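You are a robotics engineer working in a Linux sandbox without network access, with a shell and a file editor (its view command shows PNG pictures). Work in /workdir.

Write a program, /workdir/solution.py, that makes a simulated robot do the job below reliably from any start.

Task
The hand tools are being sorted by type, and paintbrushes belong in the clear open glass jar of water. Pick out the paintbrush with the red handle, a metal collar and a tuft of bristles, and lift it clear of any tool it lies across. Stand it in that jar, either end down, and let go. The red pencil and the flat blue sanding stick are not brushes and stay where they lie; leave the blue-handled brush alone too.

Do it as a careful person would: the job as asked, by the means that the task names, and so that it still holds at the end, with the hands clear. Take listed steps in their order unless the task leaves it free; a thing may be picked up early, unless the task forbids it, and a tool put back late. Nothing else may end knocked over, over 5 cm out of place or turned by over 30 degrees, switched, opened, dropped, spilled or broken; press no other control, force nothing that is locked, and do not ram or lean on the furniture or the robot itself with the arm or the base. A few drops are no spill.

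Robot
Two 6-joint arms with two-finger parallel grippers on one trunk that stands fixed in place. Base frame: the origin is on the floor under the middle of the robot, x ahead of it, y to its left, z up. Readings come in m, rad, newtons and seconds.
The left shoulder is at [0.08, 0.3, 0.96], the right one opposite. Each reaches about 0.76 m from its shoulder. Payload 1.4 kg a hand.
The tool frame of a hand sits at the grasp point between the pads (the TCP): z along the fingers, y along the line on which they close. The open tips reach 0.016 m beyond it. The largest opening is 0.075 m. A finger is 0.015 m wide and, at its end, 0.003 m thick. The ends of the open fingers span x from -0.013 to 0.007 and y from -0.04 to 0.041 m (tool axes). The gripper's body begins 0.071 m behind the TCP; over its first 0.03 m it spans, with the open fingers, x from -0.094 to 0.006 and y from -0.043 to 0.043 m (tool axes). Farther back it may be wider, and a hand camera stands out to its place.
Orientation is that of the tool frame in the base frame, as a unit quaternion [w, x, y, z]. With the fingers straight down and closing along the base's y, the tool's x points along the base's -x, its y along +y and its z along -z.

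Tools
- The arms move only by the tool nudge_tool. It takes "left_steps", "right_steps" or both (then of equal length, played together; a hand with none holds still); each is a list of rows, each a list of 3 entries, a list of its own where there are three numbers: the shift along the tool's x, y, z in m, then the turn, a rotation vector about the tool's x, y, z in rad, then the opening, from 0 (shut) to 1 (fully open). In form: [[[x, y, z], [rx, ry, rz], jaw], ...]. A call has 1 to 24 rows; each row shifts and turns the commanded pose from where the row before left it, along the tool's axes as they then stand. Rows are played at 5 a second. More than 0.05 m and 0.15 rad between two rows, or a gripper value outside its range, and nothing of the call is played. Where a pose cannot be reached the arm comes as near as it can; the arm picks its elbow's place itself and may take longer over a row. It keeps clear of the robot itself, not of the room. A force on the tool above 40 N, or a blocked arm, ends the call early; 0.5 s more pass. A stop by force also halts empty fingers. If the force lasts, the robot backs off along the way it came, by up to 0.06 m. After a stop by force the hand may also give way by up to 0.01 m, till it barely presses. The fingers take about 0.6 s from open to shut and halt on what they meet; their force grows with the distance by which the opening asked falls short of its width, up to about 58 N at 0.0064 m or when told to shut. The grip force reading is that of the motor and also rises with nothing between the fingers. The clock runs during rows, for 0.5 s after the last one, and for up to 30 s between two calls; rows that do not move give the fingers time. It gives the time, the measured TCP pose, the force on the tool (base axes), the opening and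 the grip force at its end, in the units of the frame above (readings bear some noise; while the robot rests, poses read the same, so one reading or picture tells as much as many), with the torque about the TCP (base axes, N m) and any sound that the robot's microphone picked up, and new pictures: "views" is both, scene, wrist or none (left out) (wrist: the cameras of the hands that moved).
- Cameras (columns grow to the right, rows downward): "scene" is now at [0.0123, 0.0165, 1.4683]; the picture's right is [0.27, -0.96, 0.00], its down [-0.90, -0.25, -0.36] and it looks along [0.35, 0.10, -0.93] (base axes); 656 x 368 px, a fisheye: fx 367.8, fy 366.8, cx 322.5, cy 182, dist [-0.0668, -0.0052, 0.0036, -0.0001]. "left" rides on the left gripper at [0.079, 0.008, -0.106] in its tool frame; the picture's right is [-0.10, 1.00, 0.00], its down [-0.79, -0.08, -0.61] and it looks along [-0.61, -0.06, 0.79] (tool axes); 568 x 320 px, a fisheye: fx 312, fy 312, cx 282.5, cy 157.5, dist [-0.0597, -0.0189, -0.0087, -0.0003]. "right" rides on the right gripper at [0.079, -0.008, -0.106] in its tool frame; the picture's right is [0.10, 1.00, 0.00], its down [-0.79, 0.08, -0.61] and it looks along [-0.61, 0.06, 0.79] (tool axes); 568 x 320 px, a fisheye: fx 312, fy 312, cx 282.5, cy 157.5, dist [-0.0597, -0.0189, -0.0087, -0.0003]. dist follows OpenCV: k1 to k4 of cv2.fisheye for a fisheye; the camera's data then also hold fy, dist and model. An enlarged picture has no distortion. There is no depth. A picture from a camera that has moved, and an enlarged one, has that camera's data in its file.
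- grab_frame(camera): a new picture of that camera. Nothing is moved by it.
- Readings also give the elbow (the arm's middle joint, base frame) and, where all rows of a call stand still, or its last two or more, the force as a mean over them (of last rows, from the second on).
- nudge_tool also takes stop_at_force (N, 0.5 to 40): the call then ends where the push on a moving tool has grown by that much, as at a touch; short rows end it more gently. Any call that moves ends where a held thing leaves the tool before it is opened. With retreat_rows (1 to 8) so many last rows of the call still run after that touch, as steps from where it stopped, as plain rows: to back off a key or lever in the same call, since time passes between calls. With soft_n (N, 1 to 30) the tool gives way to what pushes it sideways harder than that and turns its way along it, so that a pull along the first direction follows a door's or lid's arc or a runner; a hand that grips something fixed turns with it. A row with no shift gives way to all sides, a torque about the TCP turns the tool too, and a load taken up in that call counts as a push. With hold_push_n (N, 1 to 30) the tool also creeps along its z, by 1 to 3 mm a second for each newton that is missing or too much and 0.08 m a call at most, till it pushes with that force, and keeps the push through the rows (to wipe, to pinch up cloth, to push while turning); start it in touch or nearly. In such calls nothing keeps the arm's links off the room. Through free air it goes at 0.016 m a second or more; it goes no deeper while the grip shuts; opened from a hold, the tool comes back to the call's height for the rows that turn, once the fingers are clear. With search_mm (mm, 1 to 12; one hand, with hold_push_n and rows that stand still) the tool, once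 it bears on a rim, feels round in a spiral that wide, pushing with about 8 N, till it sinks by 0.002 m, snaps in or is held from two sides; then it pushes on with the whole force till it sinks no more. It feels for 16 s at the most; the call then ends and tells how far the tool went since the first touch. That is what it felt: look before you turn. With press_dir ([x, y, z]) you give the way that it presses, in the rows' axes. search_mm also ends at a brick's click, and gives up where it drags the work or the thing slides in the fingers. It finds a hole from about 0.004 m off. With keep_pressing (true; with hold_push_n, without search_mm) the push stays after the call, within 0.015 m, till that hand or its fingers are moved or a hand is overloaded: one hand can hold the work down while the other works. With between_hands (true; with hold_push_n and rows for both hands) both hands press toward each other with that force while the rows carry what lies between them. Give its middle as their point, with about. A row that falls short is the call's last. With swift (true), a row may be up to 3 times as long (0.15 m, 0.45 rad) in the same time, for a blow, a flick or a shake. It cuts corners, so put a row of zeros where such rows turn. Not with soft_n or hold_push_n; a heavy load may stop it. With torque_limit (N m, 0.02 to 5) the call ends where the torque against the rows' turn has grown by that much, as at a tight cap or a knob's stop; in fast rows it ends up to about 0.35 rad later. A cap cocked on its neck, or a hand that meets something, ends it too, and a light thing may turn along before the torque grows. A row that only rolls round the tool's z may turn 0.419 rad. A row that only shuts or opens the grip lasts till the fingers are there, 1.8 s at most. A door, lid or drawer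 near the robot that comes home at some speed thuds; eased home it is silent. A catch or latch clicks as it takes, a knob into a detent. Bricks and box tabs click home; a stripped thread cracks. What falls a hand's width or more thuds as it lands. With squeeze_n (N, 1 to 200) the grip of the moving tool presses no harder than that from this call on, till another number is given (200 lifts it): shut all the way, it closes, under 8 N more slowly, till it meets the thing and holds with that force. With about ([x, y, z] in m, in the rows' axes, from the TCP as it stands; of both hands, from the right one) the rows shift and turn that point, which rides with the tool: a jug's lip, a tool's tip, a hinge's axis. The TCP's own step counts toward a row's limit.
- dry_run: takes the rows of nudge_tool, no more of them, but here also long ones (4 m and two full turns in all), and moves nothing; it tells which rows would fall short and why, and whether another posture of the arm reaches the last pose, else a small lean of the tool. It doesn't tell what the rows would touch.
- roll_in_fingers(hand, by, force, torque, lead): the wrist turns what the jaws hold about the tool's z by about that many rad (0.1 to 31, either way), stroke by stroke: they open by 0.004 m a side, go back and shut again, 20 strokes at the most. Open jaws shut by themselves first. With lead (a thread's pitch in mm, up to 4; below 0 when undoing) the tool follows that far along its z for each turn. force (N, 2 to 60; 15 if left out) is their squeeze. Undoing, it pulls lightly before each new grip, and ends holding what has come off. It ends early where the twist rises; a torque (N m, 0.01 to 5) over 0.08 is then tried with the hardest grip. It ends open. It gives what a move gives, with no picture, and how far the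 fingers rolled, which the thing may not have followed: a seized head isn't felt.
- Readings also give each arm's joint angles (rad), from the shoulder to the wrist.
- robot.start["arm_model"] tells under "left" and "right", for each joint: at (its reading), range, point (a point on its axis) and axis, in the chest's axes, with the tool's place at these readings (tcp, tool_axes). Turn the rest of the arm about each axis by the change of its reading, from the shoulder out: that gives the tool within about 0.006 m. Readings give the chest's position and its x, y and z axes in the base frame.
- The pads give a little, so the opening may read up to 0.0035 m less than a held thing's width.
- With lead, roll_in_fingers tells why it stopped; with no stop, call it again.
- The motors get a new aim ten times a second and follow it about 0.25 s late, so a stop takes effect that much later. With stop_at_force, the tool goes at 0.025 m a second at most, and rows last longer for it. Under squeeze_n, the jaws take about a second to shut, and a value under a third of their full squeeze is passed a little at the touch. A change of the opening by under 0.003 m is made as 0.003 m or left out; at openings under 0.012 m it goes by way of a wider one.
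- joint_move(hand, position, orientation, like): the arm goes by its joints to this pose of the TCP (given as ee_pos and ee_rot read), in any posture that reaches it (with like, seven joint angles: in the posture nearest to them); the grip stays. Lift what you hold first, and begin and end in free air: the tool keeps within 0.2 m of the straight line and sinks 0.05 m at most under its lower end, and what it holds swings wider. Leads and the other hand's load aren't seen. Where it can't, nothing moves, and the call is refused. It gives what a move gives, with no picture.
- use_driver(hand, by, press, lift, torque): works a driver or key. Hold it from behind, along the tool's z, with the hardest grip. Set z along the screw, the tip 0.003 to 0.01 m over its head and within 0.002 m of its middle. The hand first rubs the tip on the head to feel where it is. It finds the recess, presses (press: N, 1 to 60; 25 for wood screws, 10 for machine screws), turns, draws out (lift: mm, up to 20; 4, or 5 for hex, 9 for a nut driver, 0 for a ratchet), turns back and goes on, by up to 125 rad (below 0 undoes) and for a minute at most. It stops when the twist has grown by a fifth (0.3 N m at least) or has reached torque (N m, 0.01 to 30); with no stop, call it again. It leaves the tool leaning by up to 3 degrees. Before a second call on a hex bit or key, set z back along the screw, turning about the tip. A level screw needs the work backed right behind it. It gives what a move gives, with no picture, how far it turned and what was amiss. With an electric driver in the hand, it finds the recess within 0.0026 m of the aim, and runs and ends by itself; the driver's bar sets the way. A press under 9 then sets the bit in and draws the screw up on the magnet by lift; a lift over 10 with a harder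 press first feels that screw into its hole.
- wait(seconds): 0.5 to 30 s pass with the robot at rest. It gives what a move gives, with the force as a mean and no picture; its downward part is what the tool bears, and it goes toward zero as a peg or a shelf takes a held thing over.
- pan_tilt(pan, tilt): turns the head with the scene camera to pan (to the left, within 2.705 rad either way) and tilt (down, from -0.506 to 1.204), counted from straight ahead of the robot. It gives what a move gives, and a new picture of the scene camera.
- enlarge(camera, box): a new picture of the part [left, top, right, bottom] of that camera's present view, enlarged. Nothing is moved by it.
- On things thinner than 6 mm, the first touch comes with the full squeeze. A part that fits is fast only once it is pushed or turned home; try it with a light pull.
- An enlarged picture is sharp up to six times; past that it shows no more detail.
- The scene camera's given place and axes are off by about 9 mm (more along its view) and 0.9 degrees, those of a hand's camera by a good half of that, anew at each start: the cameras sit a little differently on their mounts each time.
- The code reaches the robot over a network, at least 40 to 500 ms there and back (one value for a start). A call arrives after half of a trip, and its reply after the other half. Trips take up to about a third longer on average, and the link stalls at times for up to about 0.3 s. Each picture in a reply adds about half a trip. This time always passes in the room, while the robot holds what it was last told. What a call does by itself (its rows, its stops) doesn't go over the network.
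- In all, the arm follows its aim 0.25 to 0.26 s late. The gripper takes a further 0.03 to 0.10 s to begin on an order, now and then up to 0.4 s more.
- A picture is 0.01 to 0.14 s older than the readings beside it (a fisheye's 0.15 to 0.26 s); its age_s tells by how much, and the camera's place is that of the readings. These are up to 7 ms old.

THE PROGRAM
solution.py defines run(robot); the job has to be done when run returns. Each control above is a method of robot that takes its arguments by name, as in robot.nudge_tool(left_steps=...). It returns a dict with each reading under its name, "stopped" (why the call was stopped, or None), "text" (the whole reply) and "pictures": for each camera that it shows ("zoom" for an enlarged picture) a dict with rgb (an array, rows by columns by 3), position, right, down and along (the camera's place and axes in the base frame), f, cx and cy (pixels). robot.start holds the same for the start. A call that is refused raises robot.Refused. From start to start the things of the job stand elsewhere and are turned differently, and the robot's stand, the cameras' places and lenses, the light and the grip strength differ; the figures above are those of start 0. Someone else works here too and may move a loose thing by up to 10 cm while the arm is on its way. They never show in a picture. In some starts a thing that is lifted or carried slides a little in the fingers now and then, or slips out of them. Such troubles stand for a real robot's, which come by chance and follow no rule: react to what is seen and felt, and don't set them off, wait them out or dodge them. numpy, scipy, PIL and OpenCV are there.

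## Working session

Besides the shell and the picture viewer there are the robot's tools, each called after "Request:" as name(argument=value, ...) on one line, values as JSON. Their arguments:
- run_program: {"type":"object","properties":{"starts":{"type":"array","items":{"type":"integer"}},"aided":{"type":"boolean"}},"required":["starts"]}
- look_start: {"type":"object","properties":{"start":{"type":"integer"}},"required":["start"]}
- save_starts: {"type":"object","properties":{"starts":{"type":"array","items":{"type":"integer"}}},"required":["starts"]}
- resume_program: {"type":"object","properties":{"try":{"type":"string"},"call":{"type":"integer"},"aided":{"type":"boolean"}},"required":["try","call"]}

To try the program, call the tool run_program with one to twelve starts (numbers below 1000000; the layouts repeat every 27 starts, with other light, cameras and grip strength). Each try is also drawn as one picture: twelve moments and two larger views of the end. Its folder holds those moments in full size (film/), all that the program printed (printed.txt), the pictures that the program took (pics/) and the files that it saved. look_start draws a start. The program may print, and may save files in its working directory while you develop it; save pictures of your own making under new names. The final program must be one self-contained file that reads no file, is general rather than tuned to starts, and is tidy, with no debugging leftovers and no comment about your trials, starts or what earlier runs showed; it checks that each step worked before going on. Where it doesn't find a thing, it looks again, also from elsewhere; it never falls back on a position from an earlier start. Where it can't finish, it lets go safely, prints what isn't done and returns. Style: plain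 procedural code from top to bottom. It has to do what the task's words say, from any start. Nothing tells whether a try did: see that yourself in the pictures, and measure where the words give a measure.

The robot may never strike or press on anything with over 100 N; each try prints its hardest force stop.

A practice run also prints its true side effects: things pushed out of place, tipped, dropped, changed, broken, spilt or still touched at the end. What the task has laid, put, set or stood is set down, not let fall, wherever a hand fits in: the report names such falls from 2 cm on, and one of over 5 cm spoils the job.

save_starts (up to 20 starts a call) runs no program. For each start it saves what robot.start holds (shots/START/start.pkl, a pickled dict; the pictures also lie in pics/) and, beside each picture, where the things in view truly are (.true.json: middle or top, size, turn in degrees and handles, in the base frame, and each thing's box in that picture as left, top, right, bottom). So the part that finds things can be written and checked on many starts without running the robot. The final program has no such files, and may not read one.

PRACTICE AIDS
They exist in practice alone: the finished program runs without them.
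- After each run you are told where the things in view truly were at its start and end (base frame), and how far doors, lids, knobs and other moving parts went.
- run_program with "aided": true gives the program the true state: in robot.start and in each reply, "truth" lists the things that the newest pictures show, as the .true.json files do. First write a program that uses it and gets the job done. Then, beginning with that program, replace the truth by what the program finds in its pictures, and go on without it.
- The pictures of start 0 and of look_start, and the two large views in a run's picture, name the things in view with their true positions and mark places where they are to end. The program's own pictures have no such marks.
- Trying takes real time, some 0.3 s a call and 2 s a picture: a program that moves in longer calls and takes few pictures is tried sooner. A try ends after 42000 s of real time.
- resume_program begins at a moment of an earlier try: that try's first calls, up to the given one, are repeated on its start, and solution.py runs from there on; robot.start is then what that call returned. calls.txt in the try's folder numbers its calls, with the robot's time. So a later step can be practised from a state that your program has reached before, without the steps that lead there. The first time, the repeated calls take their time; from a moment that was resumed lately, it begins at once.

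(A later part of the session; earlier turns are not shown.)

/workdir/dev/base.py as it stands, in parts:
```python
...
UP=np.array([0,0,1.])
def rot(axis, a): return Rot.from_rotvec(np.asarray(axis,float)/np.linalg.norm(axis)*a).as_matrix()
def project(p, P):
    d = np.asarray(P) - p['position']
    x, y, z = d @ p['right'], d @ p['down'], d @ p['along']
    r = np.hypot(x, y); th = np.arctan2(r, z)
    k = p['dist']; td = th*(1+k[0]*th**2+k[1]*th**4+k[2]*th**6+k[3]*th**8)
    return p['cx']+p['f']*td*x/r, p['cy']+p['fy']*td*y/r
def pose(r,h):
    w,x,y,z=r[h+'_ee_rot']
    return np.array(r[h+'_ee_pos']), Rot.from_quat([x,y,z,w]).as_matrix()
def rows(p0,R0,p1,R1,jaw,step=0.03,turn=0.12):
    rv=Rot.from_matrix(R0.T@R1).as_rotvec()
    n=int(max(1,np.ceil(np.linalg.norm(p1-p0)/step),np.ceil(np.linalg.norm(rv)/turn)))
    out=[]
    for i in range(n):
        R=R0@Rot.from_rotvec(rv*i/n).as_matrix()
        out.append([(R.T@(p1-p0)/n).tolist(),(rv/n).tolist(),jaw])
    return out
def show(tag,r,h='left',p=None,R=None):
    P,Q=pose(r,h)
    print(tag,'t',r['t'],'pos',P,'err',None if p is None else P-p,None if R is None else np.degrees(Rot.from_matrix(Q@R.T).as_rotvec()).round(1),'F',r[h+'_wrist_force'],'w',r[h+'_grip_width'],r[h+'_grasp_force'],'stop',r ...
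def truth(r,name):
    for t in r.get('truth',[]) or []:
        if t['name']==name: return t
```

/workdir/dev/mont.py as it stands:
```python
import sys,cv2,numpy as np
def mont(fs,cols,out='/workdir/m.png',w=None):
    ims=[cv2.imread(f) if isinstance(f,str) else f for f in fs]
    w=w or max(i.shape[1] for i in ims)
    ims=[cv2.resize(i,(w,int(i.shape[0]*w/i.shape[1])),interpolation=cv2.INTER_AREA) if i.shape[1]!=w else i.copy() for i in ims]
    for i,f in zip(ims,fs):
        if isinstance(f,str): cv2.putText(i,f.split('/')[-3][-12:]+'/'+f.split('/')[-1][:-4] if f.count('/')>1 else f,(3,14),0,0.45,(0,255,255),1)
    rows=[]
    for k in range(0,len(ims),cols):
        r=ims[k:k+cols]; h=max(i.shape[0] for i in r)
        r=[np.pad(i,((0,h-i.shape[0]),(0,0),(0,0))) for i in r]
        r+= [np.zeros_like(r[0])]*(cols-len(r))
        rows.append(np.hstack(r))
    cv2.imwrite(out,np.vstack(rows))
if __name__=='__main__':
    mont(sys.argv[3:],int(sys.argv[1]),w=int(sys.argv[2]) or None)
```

View /workdir/m.png

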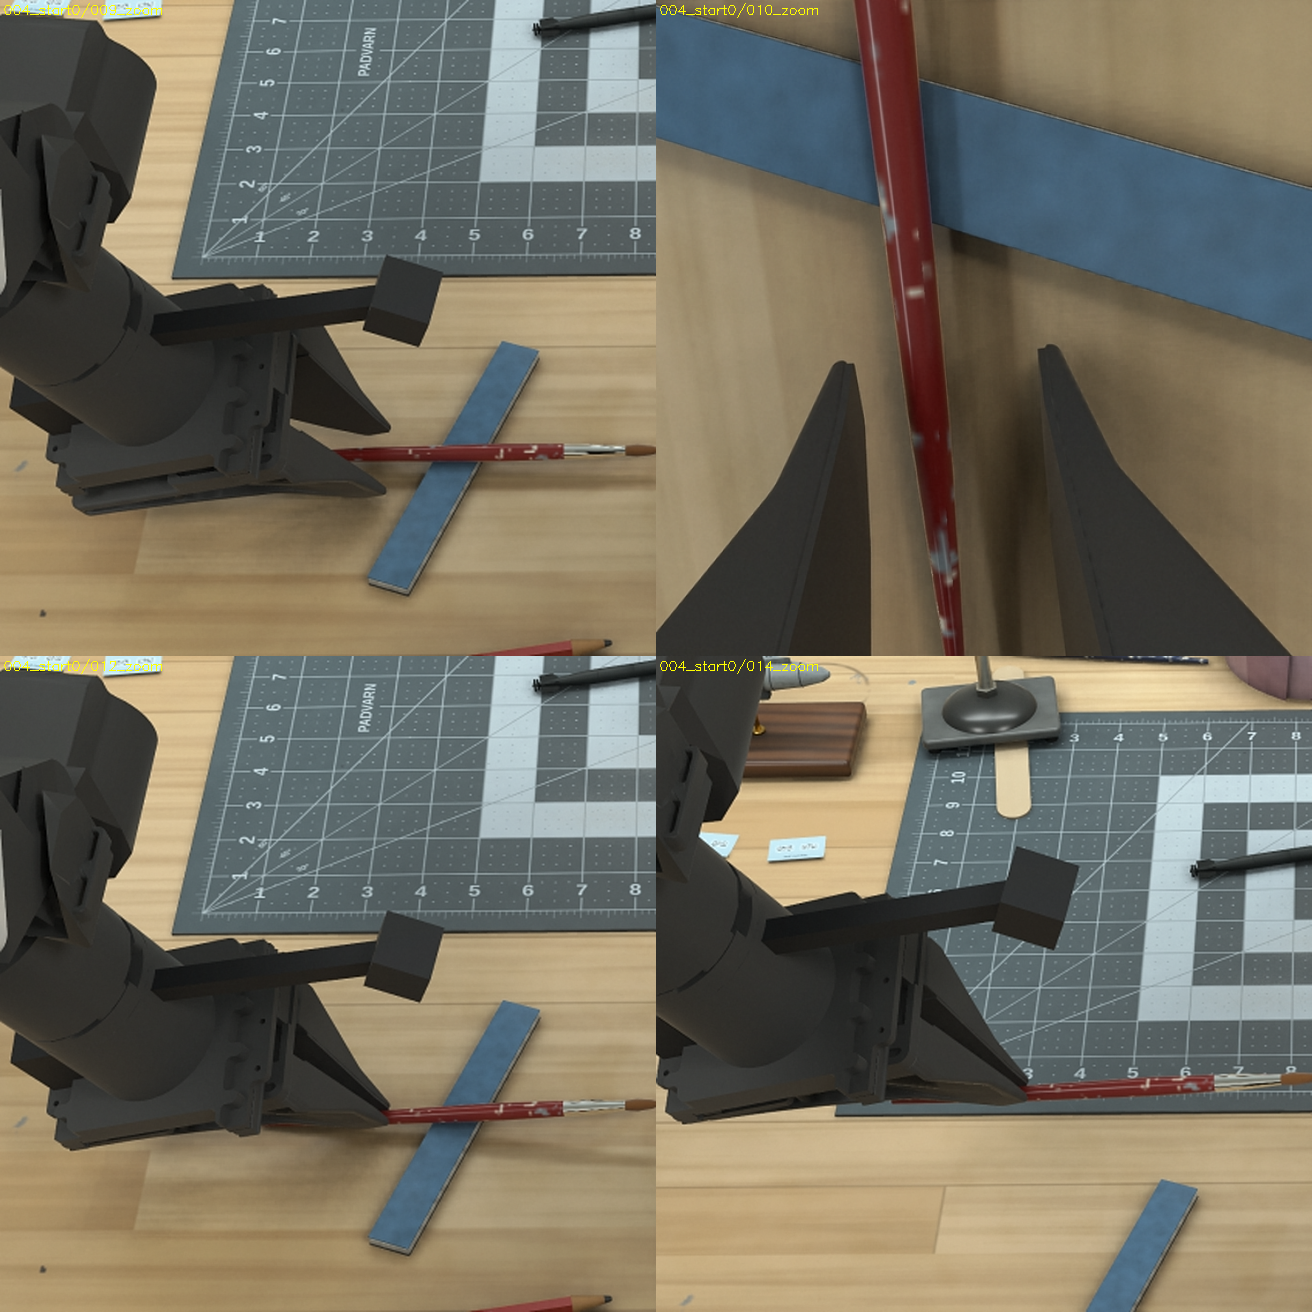

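```bash
cd /workdir/dev; cat > kin2.py <<'EOF'
import numpy as np, pickle, json, time
from scipy.spatial.transform import Rotation as Rot
J=[0,1,3,4,5,6]
def solve(model, P, R, chest=np.array([0,0,.96])):
    at, lim = np.array(model['at'])[J], np.array(model['range'])[J]
    axis, point = np.array(model['axis'])[J], np.array(model['point'])[J]+chest
    axis/=np.linalg.norm(axis,axis=1)[:,None]
    q=np.tile(at,(len(P),1))
    for _ in range(40):
        turn, shift, axes, points = Rot.identity(len(P)), np.zeros((len(P),3)), [], []
        for k in range(6):
            axes.append(turn.apply(axis[k])); points.append(turn.apply(point[k])+shift)
            turn = turn*Rot.from_rotvec(np.outer(q[:,k]-at[k],axis[k]))
            shift = points[-1]-turn.apply(point[k])
        tcp=turn.apply(model['tcp']+chest)+shift
        e=np.c_[P-tcp, 0.2*(R*(turn*Rot.from_matrix(np.transpose(model['tool_axes']))).inv()).as_rotvec()]
        jac=np.stack([np.c_[np.cross(a,tcp-p),0.2*a] for a,p in zip(axes,points)],2)
        jt=jac.transpose(0,2,1)
        dq=np.linalg.solve(jt@jac+1e-4*np.eye(6), jt@e[...,None])[...,0]
        q=np.clip(q+dq/np.maximum(1,np.abs(dq).max(1,keepdims=True)/0.4),lim[:,0],lim[:,1])
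    room=np.minimum(q-lim[:,0],lim[:,1]-q).min(1)
    return np.where(np.linalg.norm(e,axis=1)<1e-3,room,-1),q
if __name__=='__main__':
    s=pickle.load(open('../shots/0/start.pkl','rb')); m=s['arm_model']['left']
    np.set_printoptions(precision=2,suppress=True,linewidth=200)
    b=np.radians(20); u=np.array([np.cos(b),0,np.sin(b)]); tipT=np.array([0,0,0.008])+0.125*u
    B=np.c_[u,[0,1,0],np.cross(u,[0,1,0])]
    hand=np.array([[0.09,0,-0.106],[0.09,0,-0.125],[-0.094,0.043,-0.071],[-0.094,-0.043,-0.071],[0.006,0.043,-0.071],[0.006,-0.043,-0.071],[0,0,-0.2]])
    for jar in [(0.47,-0.061),(0.549,-0.056),(0.675,-0.086),(0.553,-0.217),(0.625,-0.192),(0.66,-0.22)]:
        print('jar',jar)
        lean=np.radians(25)
        for az in range(0,360,30):
            h=np.array([np.cos(np.radians(az)),np.sin(np.radians(az)),0])
            D=-h*np.sin(lean)-np.array([0,0,1])*np.cos(lean)
            side=np.cross([0,0,1],h)
            sp=np.arange(0,360,10)
            Rs=Rot.from_rotvec(np.outer(np.radians(sp),D))*Rot.from_matrix(np.c_[D,side,np.cross(D,side)]@B.T)
            foot=np.array([*jar,0.81])-h*0.012
            P=foot-Rs.apply(tipT)
            P2=np.array([*jar,0.90])-Rs.apply(tipT)
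            t=time.time()
            r1,q=solve(m,P,Rs); r2,_=solve(m,P2,Rs)
            low=np.min([P[:,2]+Rs.apply(p)[:,2] for p in hand],0)-0.8
            room=np.minimum(r1,r2); room[low<0.035]=-2
            k=room.argmax()
            if room[k]>0: print('  az',az,'n',(room>0.25).sum(),'spin',sp[k],'room %.2f low %.3f'%(room[k],low[k]),q[k],'z',Rs[k].apply([0,0,1]))
EOF
python3 kin2.py
```

```text
jar (0.47, -0.061)
  az 0 n 8 spin 50 room 1.03 low 0.119 [0.55 0.63 1.47 0.14 1.15 0.09] z [ 0.4  -0.72 -0.57]
  az 30 n 10 spin 60 room 1.27 low 0.111 [ 0.59  0.48  1.78 -0.15  1.46  0.38] z [ 0.65 -0.56 -0.51]
  az 60 n 12 spin 70 room 1.09 low 0.102 [ 0.7   0.4   1.97 -0.31  1.87  0.62] z [ 0.84 -0.31 -0.45]
  az 90 n 9 spin 90 room 0.91 low 0.082 [ 0.82  0.38  2.12 -0.54  2.2   0.7 ] z [ 0.94 -0.14 -0.31]
  az 120 n 5 spin 120 room 0.55 low 0.053 [ 0.92  0.48  2.24 -0.98  2.4   0.5 ] z [ 0.99 -0.09 -0.11]
  az 150 n 5 spin 240 room 0.53 low 0.053 [ 0.47  0.51  2.16 -0.89  0.57 -0.55] z [ 0.09 -0.99 -0.11]
  az 180 n 8 spin 260 room 0.82 low 0.072 [ 0.62  0.4   2.2  -0.72  0.94 -0.62] z [ 0.29 -0.93 -0.24]
  az 210 n 11 spin 290 room 1.08 low 0.102 [ 0.7   0.4   1.96 -0.26  1.12 -0.71] z [ 0.31 -0.84 -0.45]
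  az 240 n 11 spin 300 room 1.23 low 0.111 [ 0.82  0.45  1.82 -0.17  1.54 -0.46] z [ 0.56 -0.65 -0.51]
  az 270 n 9 spin 310 room 1.11 low 0.119 [ 0.88  0.59  1.55  0.07  1.87 -0.19] z [ 0.72 -0.4  -0.57]
  az 300 n 5 spin 340 room 0.73 low 0.137 [ 0.79  0.69  1.28  0.37  1.72 -0.06] z [ 0.61 -0.41 -0.68]
  az 330 n 4 spin 10 room 0.65 low 0.139 [0.69 0.7  1.24 0.41 1.53 0.06] z [ 0.52 -0.49 -0.7 ]
jar (0.549, -0.056)
  az 30 n 8 spin 70 room 1.07 low 0.102 [ 0.45  0.74  1.41 -0.07  1.18  0.25] z [ 0.57 -0.69 -0.45]
  az 60 n 11 spin 70 room 1.32 low 0.102 [ 0.58  0.6   1.66 -0.21  1.77  0.56] z [ 0.84 -0.31 -0.45]
  az 90 n 9 spin 90 room 1.04 low 0.082 [ 0.68  0.56  1.86 -0.49  2.07  0.64] z [ 0.94 -0.14 -0.31]
  az 120 n 7 spin 110 room 0.69 low 0.062 [ 0.8   0.61  1.9  -0.68  2.42  0.62] z [ 0.98  0.06 -0.17]
  az 150 n 6 spin 230 room 0.57 low 0.045 [ 0.41  0.69  1.94 -0.96  0.65 -0.4 ] z [ 0.24 -0.97 -0.05]
  az 180 n 8 spin 260 room 0.80 low 0.072 [ 0.5   0.58  1.88 -0.56  0.84 -0.67] z [ 0.29 -0.93 -0.24]
  az 210 n 10 spin 280 room 1.14 low 0.092 [ 0.62  0.56  1.77 -0.34  1.17 -0.64] z [ 0.46 -0.8  -0.38]
  az 240 n 10 spin 290 room 1.33 low 0.102 [ 0.74  0.63  1.6  -0.2   1.62 -0.44] z [ 0.69 -0.57 -0.45]
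  az 270 n 5 spin 300 room 0.78 low 0.111 [ 0.8   0.8   1.23  0.12  1.97 -0.19] z [ 0.81 -0.28 -0.51]
jar (0.675, -0.086)
  az 90 n 7 spin 110 room 1.05 low 0.062 [ 0.49  0.97  1.27 -0.49  1.61  0.42] z [ 0.88 -0.44 -0.17]
  az 120 n 5 spin 120 room 0.94 low 0.053 [ 0.64  0.97  1.33 -0.59  2.12  0.45] z [ 0.99 -0.09 -0.11]
  az 150 n 6 spin 220 room 0.76 low 0.037 [ 0.4   1.05  1.27 -0.74  0.8  -0.28] z [ 0.39 -0.92 -0.01]
  az 180 n 5 spin 240 room 0.92 low 0.053 [ 0.51  0.95  1.35 -0.61  1.12 -0.43] z [ 0.57 -0.81 -0.11]
  az 210 n 7 spin 250 room 1.06 low 0.062 [ 0.65  0.98  1.24 -0.47  1.63 -0.4 ] z [ 0.82 -0.55 -0.17]
jar (0.553, -0.217)
  az 60 n 7 spin 110 room 1.00 low 0.062 [ 0.65  1.01  1.18 -0.44  1.25  0.36] z [ 0.55 -0.82 -0.17]
  az 90 n 6 spin 110 room 1.01 low 0.062 [ 0.83  0.9   1.38 -0.53  1.94  0.48] z [ 0.88 -0.44 -0.17]
  az 120 n 5 spin 130 room 0.82 low 0.045 [ 0.94  0.97  1.39 -0.71  2.27  0.38] z [ 0.97 -0.24 -0.05]
  az 150 n 5 spin 230 room 0.80 low 0.045 [ 0.69  0.95  1.42 -0.73  0.93 -0.37] z [ 0.24 -0.97 -0.05]
  az 180 n 7 spin 260 room 1.05 low 0.072 [ 0.76  0.92  1.28 -0.35  1.09 -0.57] z [ 0.29 -0.93 -0.24]
  az 210 n 7 spin 250 room 0.93 low 0.062 [ 0.98  1.03  1.13 -0.41  1.95 -0.34] z [ 0.82 -0.55 -0.17]
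jar (0.625, -0.192)
  az 90 n 6 spin 120 room 1.00 low 0.053 [ 0.66  1.05  1.17 -0.54  1.62  0.38] z [ 0.81 -0.57 -0.11]
  az 120 n 4 spin 130 room 0.92 low 0.045 [ 0.81  1.07  1.18 -0.62  2.14  0.37] z [ 0.97 -0.24 -0.05]
  az 150 n 4 spin 220 room 0.82 low 0.037 [ 0.61  1.08  1.21 -0.72  1.01 -0.28] z [ 0.39 -0.92 -0.01]
  az 180 n 5 spin 240 room 0.99 low 0.053 [ 0.72  1.03  1.2  -0.55  1.33 -0.4 ] z [ 0.57 -0.81 -0.11]
  az 210 n 4 spin 250 room 0.64 low 0.062 [ 0.85  1.16  0.89 -0.3   1.83 -0.37] z [ 0.82 -0.55 -0.17]
jar (0.66, -0.22)
  az 90 n 3 spin 130 room 0.52 low 0.045 [ 0.62  1.33  0.65 -0.36  1.43  0.32] z [ 0.72 -0.69 -0.05]
  az 120 n 2 spin 140 room 0.80 low 0.037 [ 0.76  1.26  0.84 -0.53  1.94  0.28] z [ 0.92 -0.39 -0.01]
  az 150 n 1 spin 220 room 0.69 low 0.037 [ 0.62  1.32  0.72 -0.47  1.01 -0.28] z [ 0.39 -0.92 -0.01]
  az 180 n 3 spin 220 room 0.72 low 0.037 [ 0.8   1.3   0.77 -0.49  1.72 -0.27] z [ 0.8  -0.6  -0.01]
```

```bash
cd /workdir; cp dev/base.py solution.py; sed -n '/^J=/,/return np.where/p' dev/kin2.py >> solution.py; cat >> solution.py <<'EOF'
def zoom(robot,cam,p,P,half):
    u,v=project(p,P)
    H,W=p['rgb'].shape[:2]
    u=np.clip(u,half,W-half); v=np.clip(v,half,H-half)
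    return robot.enlarge(camera=cam,box=[int(u-half),int(v-half),int(u+half),int(v+half)])
def run(robot):
    r = robot.pan_tilt(pan=0.0, tilt=0.85)
    sc=r['pictures']['scene']
    zoom(robot,'scene',sc,[0.58,0.12,0.8],90)
    zoom(robot,'scene',sc,[0.58,-0.12,0.8],90)
    c=np.array(truth(r,'red paintbrush')['centre']); jar=np.array(truth(r,'rinse jar')['centre'])
    d=np.array([0,-1.,0]); t=np.radians(15); b=np.radians(20)
    up=np.array([-np.sin(t),0,np.cos(t)])
    z=-up*np.cos(b)+d*np.sin(b); x=d*np.cos(b)+up*np.sin(b)
    R=np.c_[x,np.cross(z,x),z]
    g=c-d*0.045
    def go(p,R,jaw,tag,step=0.03,h='left',**kw):
        nonlocal r
        cp,cR=pose(r,h)
        rs=rows(cp,cR,p,R,jaw,step)
        for i in range(0,len(rs),24):
            r=robot.nudge_tool(**{h+'_steps':rs[i:i+24]},**kw)
        show(tag,r,h,p,R)
        tb=truth(r,'red paintbrush')
        if tb: print('    brush',tb['centre'],tb['yaw'],tb['tilt'],tb['foot_top_z'],'jar',(truth(r,'rinse jar') or {}).get('centre'))
    go(g-z*0.11,R,0.4,'pre',views='both')
    c2=np.array(truth(r,'red paintbrush')['centre'])
    if np.linalg.norm(c2-c)>0.005: print('MOVED',truth(r,'red paintbrush')); return
    go(g-z*0.06,R,0.4,'pre2',views='wrist')
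    go(g-z*0.035,R,0.4,'pre3',views='wrist')
    r=robot.nudge_tool(left_steps=[[[0,0,0],[0,0,0],0.4]]*12,hold_push_n=3,views='wrist')
    show('push',r)
    r=robot.nudge_tool(left_steps=[[[0,0,0],[0,0,0],0.0]],views='wrist')
    show('shut',r)
    cp,cR=pose(r,'left')
    tip=cR.T@(c+d*0.087-cp); u=cR.T@d
    print('in hand',tip,u)
    go(cp+[-0.04,0,0.11],cR,0,'lift',views='both')
    jar=np.array(truth(r,'rinse jar')['centre'])
    cp,cR=pose(r,'left'); print('    predicted',cp+cR@(tip-0.087*u))
    # second eye
    az=np.radians(255); el=np.radians(30)
    back=np.array([np.cos(az)*np.cos(el),np.sin(az)*np.cos(el),np.sin(el)])
    rim=np.array([jar[0],jar[1],0.872])
    pr=robot.start['pictures']['right']; p0,R0=pose(robot.start,'right')
    camT=R0.T@(pr['position']-p0); CT=R0.T@np.c_[pr['right'],pr['down'],pr['along']]
    al=-back; rt=np.cross(UP,al); rt/=np.linalg.norm(rt); C=np.c_[rt,np.cross(al,rt),al]
    C=C@rot([1,0,0],np.radians(-12))
    Rr=C@CT.T; Pr=rim+back*0.28-Rr@camT
    print('right ik',solve(robot.start['arm_model']['right'],Pr[None],Rot.from_matrix([Rr])))
    p0,R0=pose(r,'right')
    go(np.array([p0[0],p0[1]-0.04,0.97]),R0,1.0,'rup',h='right')
    go(Pr,Rr,1.0,'right',h='right',views='wrist')
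    zoom(robot,'right',r['pictures']['right'],rim,80)
    lean=np.radians(27); h=np.array([0,1.,0]); D=-h*np.sin(lean)-UP*np.cos(lean); side=np.cross(UP,h)
    v=np.cross(np.cross(u,[0,1,0]),u); v/=np.linalg.norm(v)
    B=np.c_[u,v,np.cross(u,v)]
    sp=np.arange(0,360,10)
    Rs=Rot.from_rotvec(np.outer(np.radians(sp),D))*Rot.from_matrix(np.c_[D,side,np.cross(D,side)]@B.T)
    foot=np.array([jar[0],jar[1],0.811])-h*0.014
    m=robot.start['arm_model']['left']
    r1,q=solve(m,foot-Rs.apply(tip),Rs); r2,_=solve(m,rim+UP*0.03-Rs.apply(tip),Rs)
    low=(foot-Rs.apply(tip)+Rs.apply([0.09,0,-0.115]))[:,2]-0.8
    room=np.minimum(np.minimum(r1,r2),0.6)+low; room[low<0.04]=-2
    k=room.argmax(); R=Rs[k].as_matrix(); print('spin',sp[k],room[k],low[k])
    for tag,T in (('hover',rim+UP*0.04),('hover2',rim+UP*0.02),('mid',rim-UP*0.025-h*0.008),('foot',foot)):
        go(T-R@tip,R,0,tag,views='both',step=0.03 if tag=='hover' else 0.01)
        cp,cR=pose(r,'left'); print('    predicted',cp+cR@(tip-0.087*u),cR@u)
        zoom(robot,'right',r['pictures'].get('right') or robot.grab_frame(camera='right')['pictures']['right'],rim+UP*0.02,80)
        zoom(robot,'scene',sc,rim+UP*0.03,55)
    r=robot.nudge_tool(left_steps=[[[0,0,0],[0,0,0],j] for j in (0.15,0.25,0.35,0.5,0.7,0.9,0.9,0.9)],views='both')
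    print(truth(r,'red paintbrush'))
    cp,cR=pose(r,'left')
    go(cp-cR[:,2]*0.09+UP*0.02,cR,0.9,'back',views='both')
    robot.enlarge(camera='right',box=[200,20,360,180])
    zoom(robot,'scene',sc,rim+UP*0.03,55)
EOF
```

```text
(no output)
```

Request:
run_program(starts=[0,2,22], aided=true)

```text
start 0: the program ran to its end; ended at 49 s after 32 calls; force stops 0; side effects: none; picture: runs/005_start0/film.png
truly, at the start (base frame, m): red paintbrush middle [0.62, 0.098, 0.809], turned -90.0 degrees; rinse jar middle [0.549, -0.056, 0.836], turned 69.0 degrees; pencil middle [0.51, 0.12, 0.804], turned -80.0 degrees; sanding stick middle [0.62, 0.1, 0.803], turned -20.0 degrees
truly, at the end (base frame, m): red paintbrush middle [0.553, -0.032, 0.873], turned -97.0 degrees; rinse jar middle [0.549, -0.056, 0.836], turned 69.0 degrees; pencil middle [0.51, 0.12, 0.804], turned -80.0 degrees; sanding stick middle [0.62, 0.1, 0.803], turned -20.0 degrees; lilac tape piece middle [0.862, -0.281, 0.807], its own corners [[0.84, -0.264, 0.813], [0.841, -0.3, 0.812], [0.886, -0.298, 0.806], [0.884, -0.262, 0.806]], 100% lying open; steel rule middle [0.885, -0.099, 0.802], turned -90.0 degrees; lilac tape piece middle [0.863, -0.33, 0.807], its own corners [[0.843, -0.31, 0.812], [0.84, -0.346, 0.813], [0.885, -0.35, 0.806], [0.887, -0.314, 0.806]], 100% lying open; lilac tape piece middle [0.861, -0.378, 0.807], its own corners [[0.839, -0.361, 0.813], [0.84, -0.397, 0.813], [0.885, -0.395, 0.806], [0.883, -0.359, 0.806]], 100% lying open
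 0.903] -92.0 22 [0.892, 0.914] jar [0.549, -0.056, 0.836]
    predicted [0.5817 0.0969 0.9025]
right ik (array([0.3405]), array([[ 0.1671,  0.671 ,  0.9981,  1.1954,  1.031 , -0.9653]]))
rup t 19.0 pos [ 0.3956 -0.3375  0.964 ] err [-0.0021  0.0015 -0.006 ] [ 0.1  1.1 -0.2] F [-2.4, 0.4, -2.5] w 0.075 0.0 stop None q [-0.096, 0.442, 0.0, 1.349, 1.367, 1.574, -0.103]
    brush [0.584, 0.096, 0.903] -92.0 22 [0.892, 0.914] jar [0.549, -0.056, 0.836]
right t 22.4 pos [ 0.5182 -0.1733  0.9801] err [-0.0003 -0.0058  0.0107] [-0.3 -1.4 -0.3] F [-8.0, -1.4, -2.5] w 0.075 0.1 stop None q [0.157, 0.642, 0.0, 1.005, 1.196, 1.038, -0.97]
    brush [0.583, 0.096, 0.903] -92.0 22 [0.892, 0.914] jar [0.549, -0.056, 0.836]
spin 60 0.7242261339296165 0.12422613392961657
hover t 26.6 pos [ 0.5413 -0.0009  1.0402] err [-0.0041  0.0003  0.0065] [ 0.1 -0.   0.5] F [-2.7, 3.0, -0.8] w 0.0041 58.0 stop None q [0.728, 0.686, 0.0, 0.915, 0.852, 2.405, 1.211]
    brush [0.546, -0.023, 0.999] -95.0 76 [0.921, 1.077] jar [0.549, -0.056, 0.836]
    predicted [ 0.545  -0.0161  0.996 ] [ 0.004  -0.4531 -0.8915]
hover2 t 30.5 pos [ 0.5469 -0.0039  1.0157] err [ 0.0015 -0.0027  0.002 ] [-0.2 -0.7  0.2] F [4.7, -6.5, 3.7] w 0.0041 58.3 stop None q [0.726, 0.681, 0.0, 1.03, 0.719, 2.403, 1.197]
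    brush [0.551, -0.028, 0.975] -94.0 76 [0.897, 1.053] jar [0.549, -0.056, 0.836]
    predicted [ 0.551  -0.0193  0.9716] [ 0.0123 -0.4571 -0.8893]
mid t 34.7 pos [ 0.546  -0.0081  0.9761] err [0.0006 0.0011 0.0074] [-0.1 -0.3 -0.3] F [0.5, -0.3, 2.0] w 0.0041 58.2 stop None q [0.73, 0.688, 0.0, 1.171, 0.578, 2.398, 1.197]
    brush [0.551, -0.03, 0.935] -96.0 76 [0.857, 1.013] jar [0.549, -0.056, 0.836]
    predicted [ 0.5497 -0.0234  0.932 ] [ 0.0018 -0.4552 -0.8904]
foot t 38.9 pos [ 0.5472 -0.0137  0.9285] err [ 0.0018  0.0015 -0.0042] [ 0.3  0.5 -0.1] F [2.1, -3.3, 0.6] w 0.0041 57.6 stop None q [0.737, 0.75, 0.0, 1.244, 0.469, 2.402, 1.215]
    brush [0.552, -0.034, 0.887] -97.0 75 [0.809, 0.965] jar [0.549, -0.056, 0.836]
    predicted [ 0.5503 -0.0287  0.8842] [-0.0086 -0.4488 -0.8936]
{'name': 'red paintbrush', 'centre': [0.553, -0.032, 0.873], 'size': [0.174, 0.007, 0.007], 'yaw': -97.0, 'tilt': 64, 'foot_top_z': [0.801, 0.945]}
back t 46.9 pos [ 0.4748 -0.0387  0.9783] err [ 0.0006 -0.0008 -0.0173] [ 0.7  1.1 -0.3] F [0.5, 0.0, -1.8] w 0.0672 0.1 stop None q [0.88, 0.63, 0.0, 1.213, 0.78, 2.475, 1.395]
    brush [0.553, -0.032, 0.873] -97.0 64 [0.801, 0.945] jar [0.549, -0.056, 0.836]

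start 2: the program ran to its end; ended at 29 s after 32 calls; force stops 0; side effects: none; picture: runs/005_start2/film.png
truly, at the start (base frame, m): red paintbrush middle [0.62, 0.148, 0.809], turned -90.0 degrees; rinse jar middle [0.675, -0.086, 0.836], turned 140.0 degrees; pencil middle [0.51, 0.17, 0.804], turned -80.0 degrees; sanding stick middle [0.62, 0.15, 0.803], turned -20.0 degrees
truly, at the end (base frame, m): red paintbrush middle [0.676, -0.062, 0.873], turned -91.0 degrees; rinse jar middle [0.675, -0.086, 0.836], turned 140.0 degrees; sanding stick middle [0.62, 0.15, 0.803], turned -20.0 degrees; pencil middle [0.51, 0.17, 0.804], turned -80.0 degrees; steel rule middle [0.885, -0.049, 0.802], turned -90.0 degrees; cutting mat top [0.89, 0.05, 0.802], turned -90.0 degrees; lilac tape piece middle [0.862, -0.231, 0.807], its own corners [[0.84, -0.214, 0.813], [0.841, -0.25, 0.812], [0.886, -0.248, 0.806], [0.884, -0.212, 0.806]], 100% lying open; lilac tape piece middle [0.863, -0.28, 0.807], its own corners [[0.843, -0.26, 0.812], [0.84, -0.296, 0.813], [0.885, -0.3, 0.806], [0.887, -0.264, 0.806]], 100% lying open; lilac tape piece middle [0.861, -0.328, 0.807], its own corners [[0.839, -0.311, 0.813], [0.84, -0.347, 0.813], [0.885, -0.345, 0.806], [0.883, -0.309, 0.806]], 100% lying open; model torpedo middle [0.922, 0.082, 0.806], turned -77.0 degrees; model torpedo middle [0.95, 0.027, 0.806], turned -165.0 degrees; white tile top [0.935, -0.278, 0.806], turned -90.0 degrees; airbrush power button middle [0.936, -0.414, 0.866], slid to -0.0 (shut 0.0, open 0.002); airbrush trigger middle [0.96, -0.408, 0.943], slid to -0.0 (shut 0.0, open 0.004)
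truly, parts that move: airbrush power button slides from 0 (shut) to 2 (open) mm: -0 at the start, -0 to -0 on the way, -0 at the end; airbrush trigger slides from 0 (shut) to 4 (open) mm: -0 at the start, -0 to -0 on the way, -0 at the end; tweezers leg turns from 4 (shut) to 0 (open) degrees: 4.2 at the start, 4.2 to 4.2 on the way, 4.2 at the end
02] -89.0 2 [0.896, 0.908] jar [0.675, -0.086, 0.836]
    predicted [0.5816 0.1463 0.9026]
right ik (array([-1.]), array([[ 0.0784,  1.2415,  0.0349,  1.5359,  1.0126, -1.0354]]))
rup t 13.7 pos [ 0.3957 -0.3424  0.9643] err [-0.0006  0.0004 -0.0057] [-0.   1.  -0.1] F [-0.5, 0.3, -3.4] w 0.0751 0.0 stop None q [-0.108, 0.449, 0.0, 1.339, 1.374, 1.58, -0.106]
    brush [0.583, 0.144, 0.902] -89.0 2 [0.896, 0.908] jar [0.675, -0.086, 0.836]
right t 15.8 pos [ 0.5366 -0.2595  0.9705] err [-0.1077 -0.0606  0.0027] [-10.7  11.7 -28.3] F [7.8, -0.1, 3.9] w 0.0751 0.0 stop None q [0.037, 0.962, 0.0, 0.431, 1.557, 1.281, -0.623]
    brush [0.583, 0.144, 0.902] -89.0 2 [0.896, 0.908] jar [0.675, -0.086, 0.836]
spin 90 0.6909241245063527 0.09092412450635268
hover t 19.5 pos [ 0.6649 -0.0249  1.0378] err [-0.0034  0.0002  0.0074] [ 0.5 -0.2  0.1] F [-10.6, 6.8, -2.9] w 0.0041 57.5 stop None q [0.543, 0.867, 0.0, 0.864, 0.182, 1.925, 0.618]
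    brush [0.674, -0.047, 0.992] -91.0 86 [0.913, 1.071] jar [0.675, -0.086, 0.836]
    predicted [ 0.6718 -0.0459  0.9968] [ 0.0043 -0.4466 -0.8947]
hover2 t 21.0 pos [ 0.6701 -0.0263  1.0176] err [ 0.0018 -0.0012  0.0072] [-0.1 -0.7  0.3] F [0.0, -0.9, 1.6] w 0.0043 56.9 stop None q [0.539, 0.887, 0.0, 0.916, 0.098, 1.925, 0.62]
    brush [0.679, -0.05, 0.972] -90.0 90 [0.894, 1.05] jar [0.675, -0.086, 0.836]
    predicted [ 0.6775 -0.0477  0.9769] [ 0.0136 -0.4559 -0.8899]
mid t 23.3 pos [ 0.6677 -0.0327  0.9646] err [-0.0006  0.0004 -0.0008] [-0.1  0.  -0.1] F [4.7, -2.7, 1.9] w 0.0043 57.4 stop None q [0.55, 0.92, 0.0, 1.054, -0.059, 1.927, 0.628]
    brush [0.677, -0.055, 0.918] -91.0 89 [0.84, 0.997] jar [0.675, -0.086, 0.836]
    predicted [ 0.6744 -0.0542  0.9238] [-0.0015 -0.4555 -0.8902]
foot t 25.0 pos [ 0.6689 -0.0389  0.9286] err [ 0.0006  0.0002 -0.0008] [-0.2  0.2 -0.2] F [0.8, 0.3, 1.6] w 0.0043 56.9 stop None q [0.557, 0.981, 0.0, 1.087, -0.152, 1.929, 0.632]
    brush [0.678, -0.06, 0.883] -92.0 89 [0.804, 0.961] jar [0.675, -0.086, 0.836]
    predicted [ 0.6754 -0.0604  0.8878] [-0.0044 -0.4568 -0.8896]
{'name': 'red paintbrush', 'centre': [0.676, -0.062, 0.873], 'size': [0.174, 0.007, 0.007], 'yaw': -91.0, 'tilt': 97, 'foot_top_z': [0.802, 0.944]}
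back t 29.2 pos [ 0.5869 -0.0233  0.9616] err [ 0.0029  0.0012 -0.0144] [ 1.   1.1 -0.3] F [6.4, -4.9, -1.6] w 0.0673 0.0 stop None q [0.621, 0.628, 0.0, 1.555, -0.232, 1.991, 0.649]
    brush [0.676, -0.062, 0.873] -91.0 97 [0.802, 0.944] jar [0.675, -0.086, 0.836]

start 22: the program ran to its end; ended at 39 s after 32 calls; force stops 0; side effects: none; picture: runs/005_start22/film.png
truly, at the start (base frame, m): red paintbrush middle [0.62, 0.098, 0.809], turned -90.0 degrees; rinse jar middle [0.625, -0.192, 0.836], turned -148.0 degrees; pencil middle [0.51, 0.12, 0.804], turned -80.0 degrees; sanding stick middle [0.62, 0.1, 0.803], turned -20.0 degrees
truly, at the end (base frame, m): red paintbrush middle [0.626, -0.167, 0.873], turned -79.0 degrees; rinse jar middle [0.625, -0.192, 0.836], turned -148.0 degrees; sanding stick middle [0.62, 0.1, 0.803], turned -20.0 degrees; pencil middle [0.51, 0.12, 0.804], turned -80.0 degrees; lilac tape piece middle [0.863, -0.33, 0.807], its own corners [[0.843, -0.31, 0.812], [0.84, -0.346, 0.813], [0.885, -0.35, 0.806], [0.887, -0.314, 0.806]], 100% lying open; lilac tape piece middle [0.862, -0.281, 0.807], its own corners [[0.84, -0.264, 0.813], [0.841, -0.3, 0.812], [0.886, -0.298, 0.806], [0.884, -0.262, 0.806]], 100% lying open; lilac tape piece middle [0.861, -0.378, 0.807], its own corners [[0.839, -0.361, 0.813], [0.84, -0.397, 0.813], [0.885, -0.395, 0.806], [0.883, -0.359, 0.806]], 100% lying open; steel rule middle [0.885, -0.099, 0.802], turned -90.0 degrees; white tile top [0.935, -0.328, 0.806], turned -90.0 degrees; airbrush power button middle [0.936, -0.464, 0.866], slid to -0.0 (shut 0.0, open 0.002); airbrush trigger middle [0.96, -0.458, 0.943], slid to -0.0 (shut 0.0, open 0.004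); cutting mat top [0.89, 0.0, 0.802], turned -90.0 degrees; cordless airbrush middle [0.96, -0.461, 0.88], turned -90.0 degrees; model torpedo middle [0.922, 0.032, 0.806], turned -77.0 degrees
truly, parts that move: airbrush power button slides from 0 (shut) to 2 (open) mm: -0 at the start, -0 to -0 on the way, -0 at the end; airbrush trigger slides from 0 (shut) to 4 (open) mm: -0 at the start, -0 to -0 on the way, -0 at the end; tweezers leg turns from 4 (shut) to 0 (open) degrees: 4.2 at the start, 4.2 to 4.2 on the way, 4.2 at the end
6, 0.905] -88.0 9 [0.899, 0.911] jar [0.625, -0.192, 0.836]
    predicted [0.5814 0.0978 0.905 ]
right ik (array([-1.]), array([[-0.1141,  1.0066,  0.4349,  1.4105,  0.9812, -1.2734]]))
rup t 16.3 pos [ 0.3994 -0.3384  0.9664] err [ 0.0004 -0.001  -0.0036] [-0.   0.5 -0.1] F [-2.7, 0.6, -2.1] w 0.075 0.1 stop None q [-0.101, 0.443, 0.0, 1.335, 1.363, 1.566, -0.108]
    brush [0.584, 0.096, 0.905] -88.0 9 [0.899, 0.911] jar [0.625, -0.192, 0.836]
right t 19.0 pos [ 0.569  -0.3173  0.9807] err [-0.0266 -0.0133  0.0118] [ -6.3  -0.8 -19.7] F [-12.9, 2.4, -7.5] w 0.075 0.1 stop None q [-0.101, 0.895, 0.0, 0.539, 1.4, 1.159, -0.92]
    brush [0.582, 0.096, 0.905] -88.0 9 [0.898, 0.911] jar [0.625, -0.192, 0.836]
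spin 100 0.6781985680169124 0.07819856801691238
hover t 23.2 pos [ 0.6185 -0.1301  1.0336] err [-0.0043 -0.0005  0.0041] [0.4 0.5 0.3] F [0.3, 1.7, 1.2] w 0.0034 60.5 stop None q [0.714, 0.941, 0.0, 0.803, 0.098, 1.96, 0.579]
    brush [0.627, -0.158, 1.001] -86.0 96 [0.924, 1.078] jar [0.625, -0.192, 0.836]
    predicted [ 0.6204 -0.1527  0.9934] [-0.0062 -0.4476 -0.8942]
hover2 t 25.9 pos [ 0.6244 -0.1325  1.0191] err [ 0.0016 -0.0029  0.0096] [-0.3 -0.9 -0.1] F [-0.3, 0.1, 2.5] w 0.0034 59.7 stop None q [0.71, 0.96, 0.0, 0.85, 0.002, 1.95, 0.571]
    brush [0.632, -0.163, 0.988] -84.0 98 [0.912, 1.065] jar [0.625, -0.192, 0.836]
    predicted [ 0.6272 -0.1556  0.9793] [ 0.0131 -0.4592 -0.8882]
mid t 29.2 pos [ 0.6256 -0.1374  0.9633] err [ 0.0028  0.0002 -0.0012] [-0.  -0.5 -0.2] F [0.5, -0.8, 3.9] w 0.0034 59.9 stop None q [0.714, 1.016, 0.0, 0.958, -0.154, 1.953, 0.572]
    brush [0.635, -0.165, 0.932] -85.0 98 [0.855, 1.009] jar [0.625, -0.192, 0.836]
    predicted [ 0.628  -0.1603  0.9234] [ 0.0056 -0.4544 -0.8908]
foot t 32.0 pos [ 0.6233 -0.1406  0.9265] err [ 0.0005  0.003  -0.002 ] [0.4 0.3 0.1] F [-1.1, 1.9, 1.6] w 0.0034 60.2 stop None q [0.723, 1.065, 0.0, 0.998, -0.223, 1.965, 0.579]
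    brush [0.633, -0.167, 0.894] -85.0 97 [0.817, 0.972] jar [0.625, -0.192, 0.836]
    predicted [ 0.6253 -0.1632  0.8864] [-0.0042 -0.4483 -0.8939]
{'name': 'red paintbrush', 'centre': [0.626, -0.167, 0.873], 'size': [0.174, 0.007, 0.007], 'yaw': -79.0, 'tilt': 117, 'foot_top_z': [0.801, 0.946]}
back t 37.7 pos [ 0.5402 -0.1161  0.9535] err [-0.0001 -0.0018 -0.0157] [ 1.1  0.8 -0.2] F [6.7, -7.0, -1.4] w 0.0669 0.1 stop None q [0.796, 0.703, 0.0, 1.541, -0.382, 2.033, 0.6]
    brush [0.626, -0.167, 0.873] -79.0 117 [0.801, 0.946] jar [0.625, -0.192, 0.836]
```

```bash
cd /workdir; ls runs; ls runs/005_start0/pics/*.png | xargs -n1 basename | tr '\n' ' '; cat runs/005_start0/calls.txt | tr '\n' ';'
```

```text
003_start0
004_start0
005_start0
005_start2
005_start22
000_left.png 000_right.png 000_scene.png 001_scene.png 002_zoom.png 003_zoom.png 004_left.png 004_scene.png 005_left.png 006_left.png 007_left.png 009_left.png 010_left.png 010_scene.png 012_right.png 014_zoom.png 015_left.png 015_scene.png 016_right.png 017_zoom.png 018_zoom.png 019_left.png 019_scene.png 020_right.png 021_zoom.png 022_zoom.png 023_left.png 023_scene.png 024_right.png 025_zoom.png 026_zoom.png 027_left.png 027_scene.png 028_right.png 029_zoom.png 030_zoom.png 031_left.png 031_scene.png 032_left.png 032_scene.png 033_zoom.png 034_zoom.png 1 1.5 s pan_tilt;2 2.1 s enlarge;3 2.7 s enlarge;4 6.8 s nudge_tool;5 8.6 s nudge_tool;6 9.9 s nudge_tool;7 13.4 s nudge_tool;8 14.9 s nudge_tool;9 16.9 s nudge_tool;10 19.0 s nudge_tool;11 22.4 s nudge_tool;12 23.1 s enlarge;13 26.6 s nudge_tool;14 27.5 s grab_frame;15 28.1 s enlarge;16 28.7 s enlarge;17 30.5 s nudge_tool;18 31.3 s grab_frame;19 31.9 s enlarge;20 32.5 s enlarge;21 34.7 s nudge_tool;22 35.5 s grab_frame;23 36.1 s enlarge;24 36.8 s enlarge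;25 38.9 s nudge_tool;26 39.7 s grab_frame;27 40.4 s enlarge;28 41.0 s enlarge;29 44.7 s nudge_tool;30 46.9 s nudge_tool;31 47.7 s enlarge;32 48.3 s enlarge;
```

View /workdir/runs/005_start0/film.png

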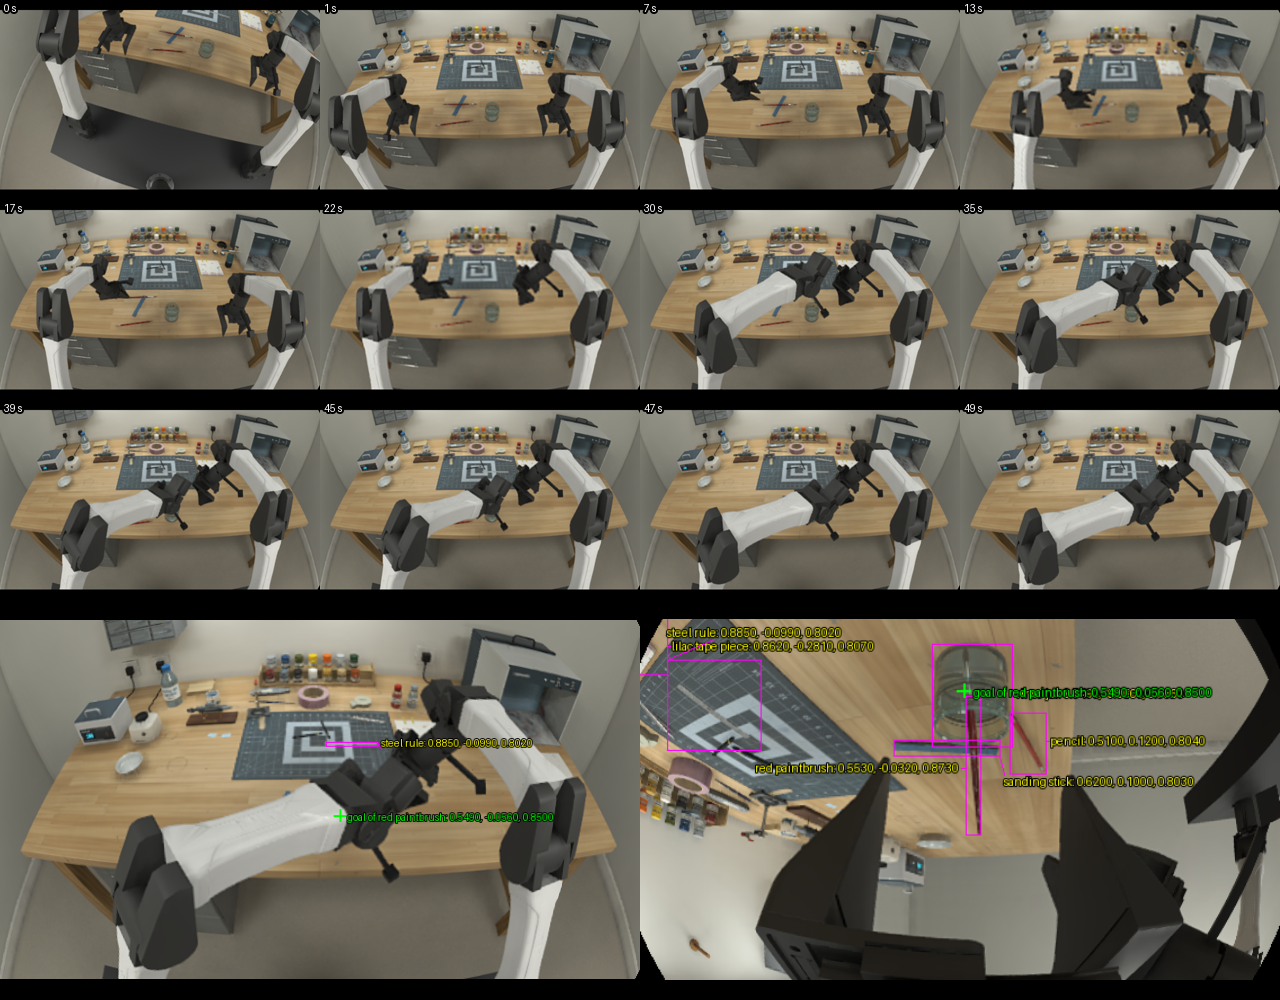

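```bash
cd /workdir; python3 dev/mont.py 4 380 runs/005_start0/pics/{014,017,021,029,018,022,026,030}_zoom.png runs/005_start22/pics/{017,029,018,030}_zoom.png runs/005_start2/pics/{017,029,018,030}_zoom.png
```

```text
[ WARN:0@0.132] global loadsave.cpp:275 findDecoder imread_('runs/005_start22/pics/018_zoom.png'): can't open/read file: check file path/integrity
[ WARN:0@0.132] global loadsave.cpp:275 findDecoder imread_('runs/005_start22/pics/030_zoom.png'): can't open/read file: check file path/integrity
[ WARN:0@0.160] global loadsave.cpp:275 findDecoder imread_('runs/005_start2/pics/018_zoom.png'): can't open/read file: check file path/integrity
[ WARN:0@0.160] global loadsave.cpp:275 findDecoder imread_('runs/005_start2/pics/030_zoom.png'): can't open/read file: check file path/integrity
Traceback (most recent call last):
  File "/workdir/dev/mont.py", line 16, in <module>
    mont(sys.argv[3:],int(sys.argv[1]),w=int(sys.argv[2]) or None)
    ~~~~^^^^^^^^^^^^^^^^^^^^^^^^^^^^^^^^^^^^^^^^^^^^^^^^^^^^^^^^^^
  File "/workdir/dev/mont.py", line 5, in mont
    ims=[cv2.resize(i,(w,int(i.shape[0]*w/i.shape[1])),interpolation=cv2.INTER_AREA) if i.shape[1]!=w else i.copy() for i in ims]
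                                                                                        ^^^^^^^
AttributeError: 'NoneType' object has no attribute 'shape'
```

View /workdir/m.png

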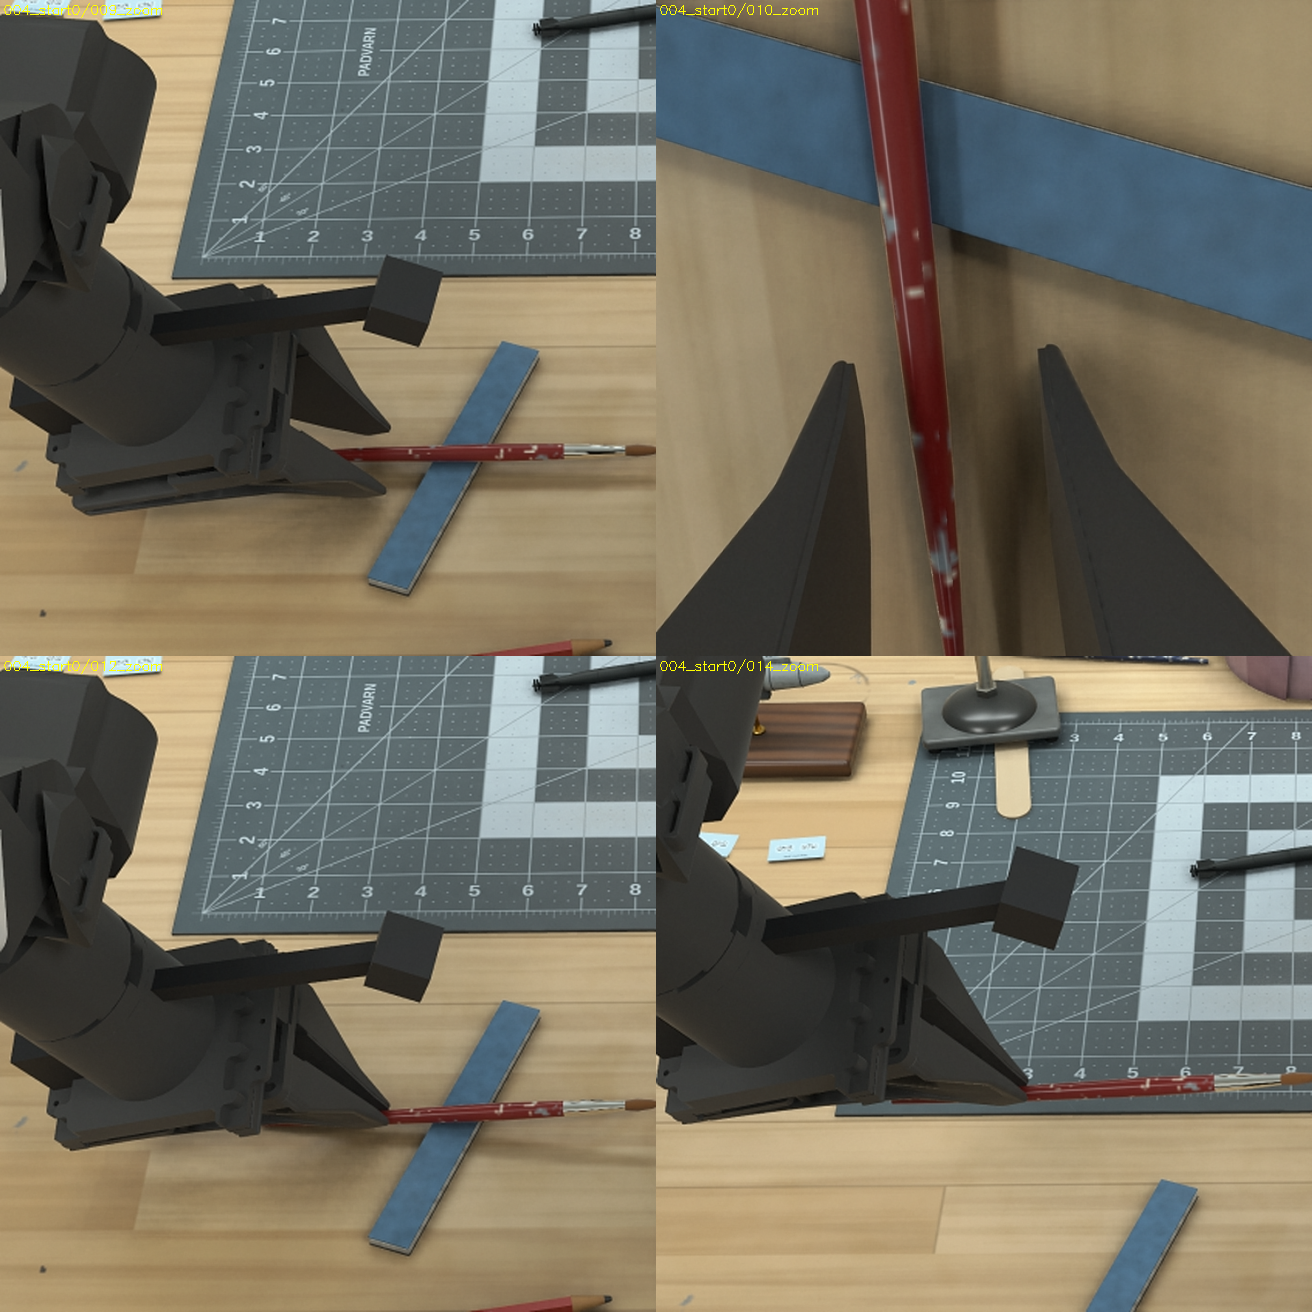

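```bash
cd /workdir; z(){ ls runs/$1/pics/*zoom.png | sed -n "$2"; }; python3 dev/mont.py 4 380 $(z 005_start0 '3p;4p;6p;10p') $(z 005_start0 '5p;7p;9p;11p') $(z 005_start22 '4p;5p;10p;11p') $(z 005_start2 '4p;5p;10p;11p')
```

```text
(no output)
```

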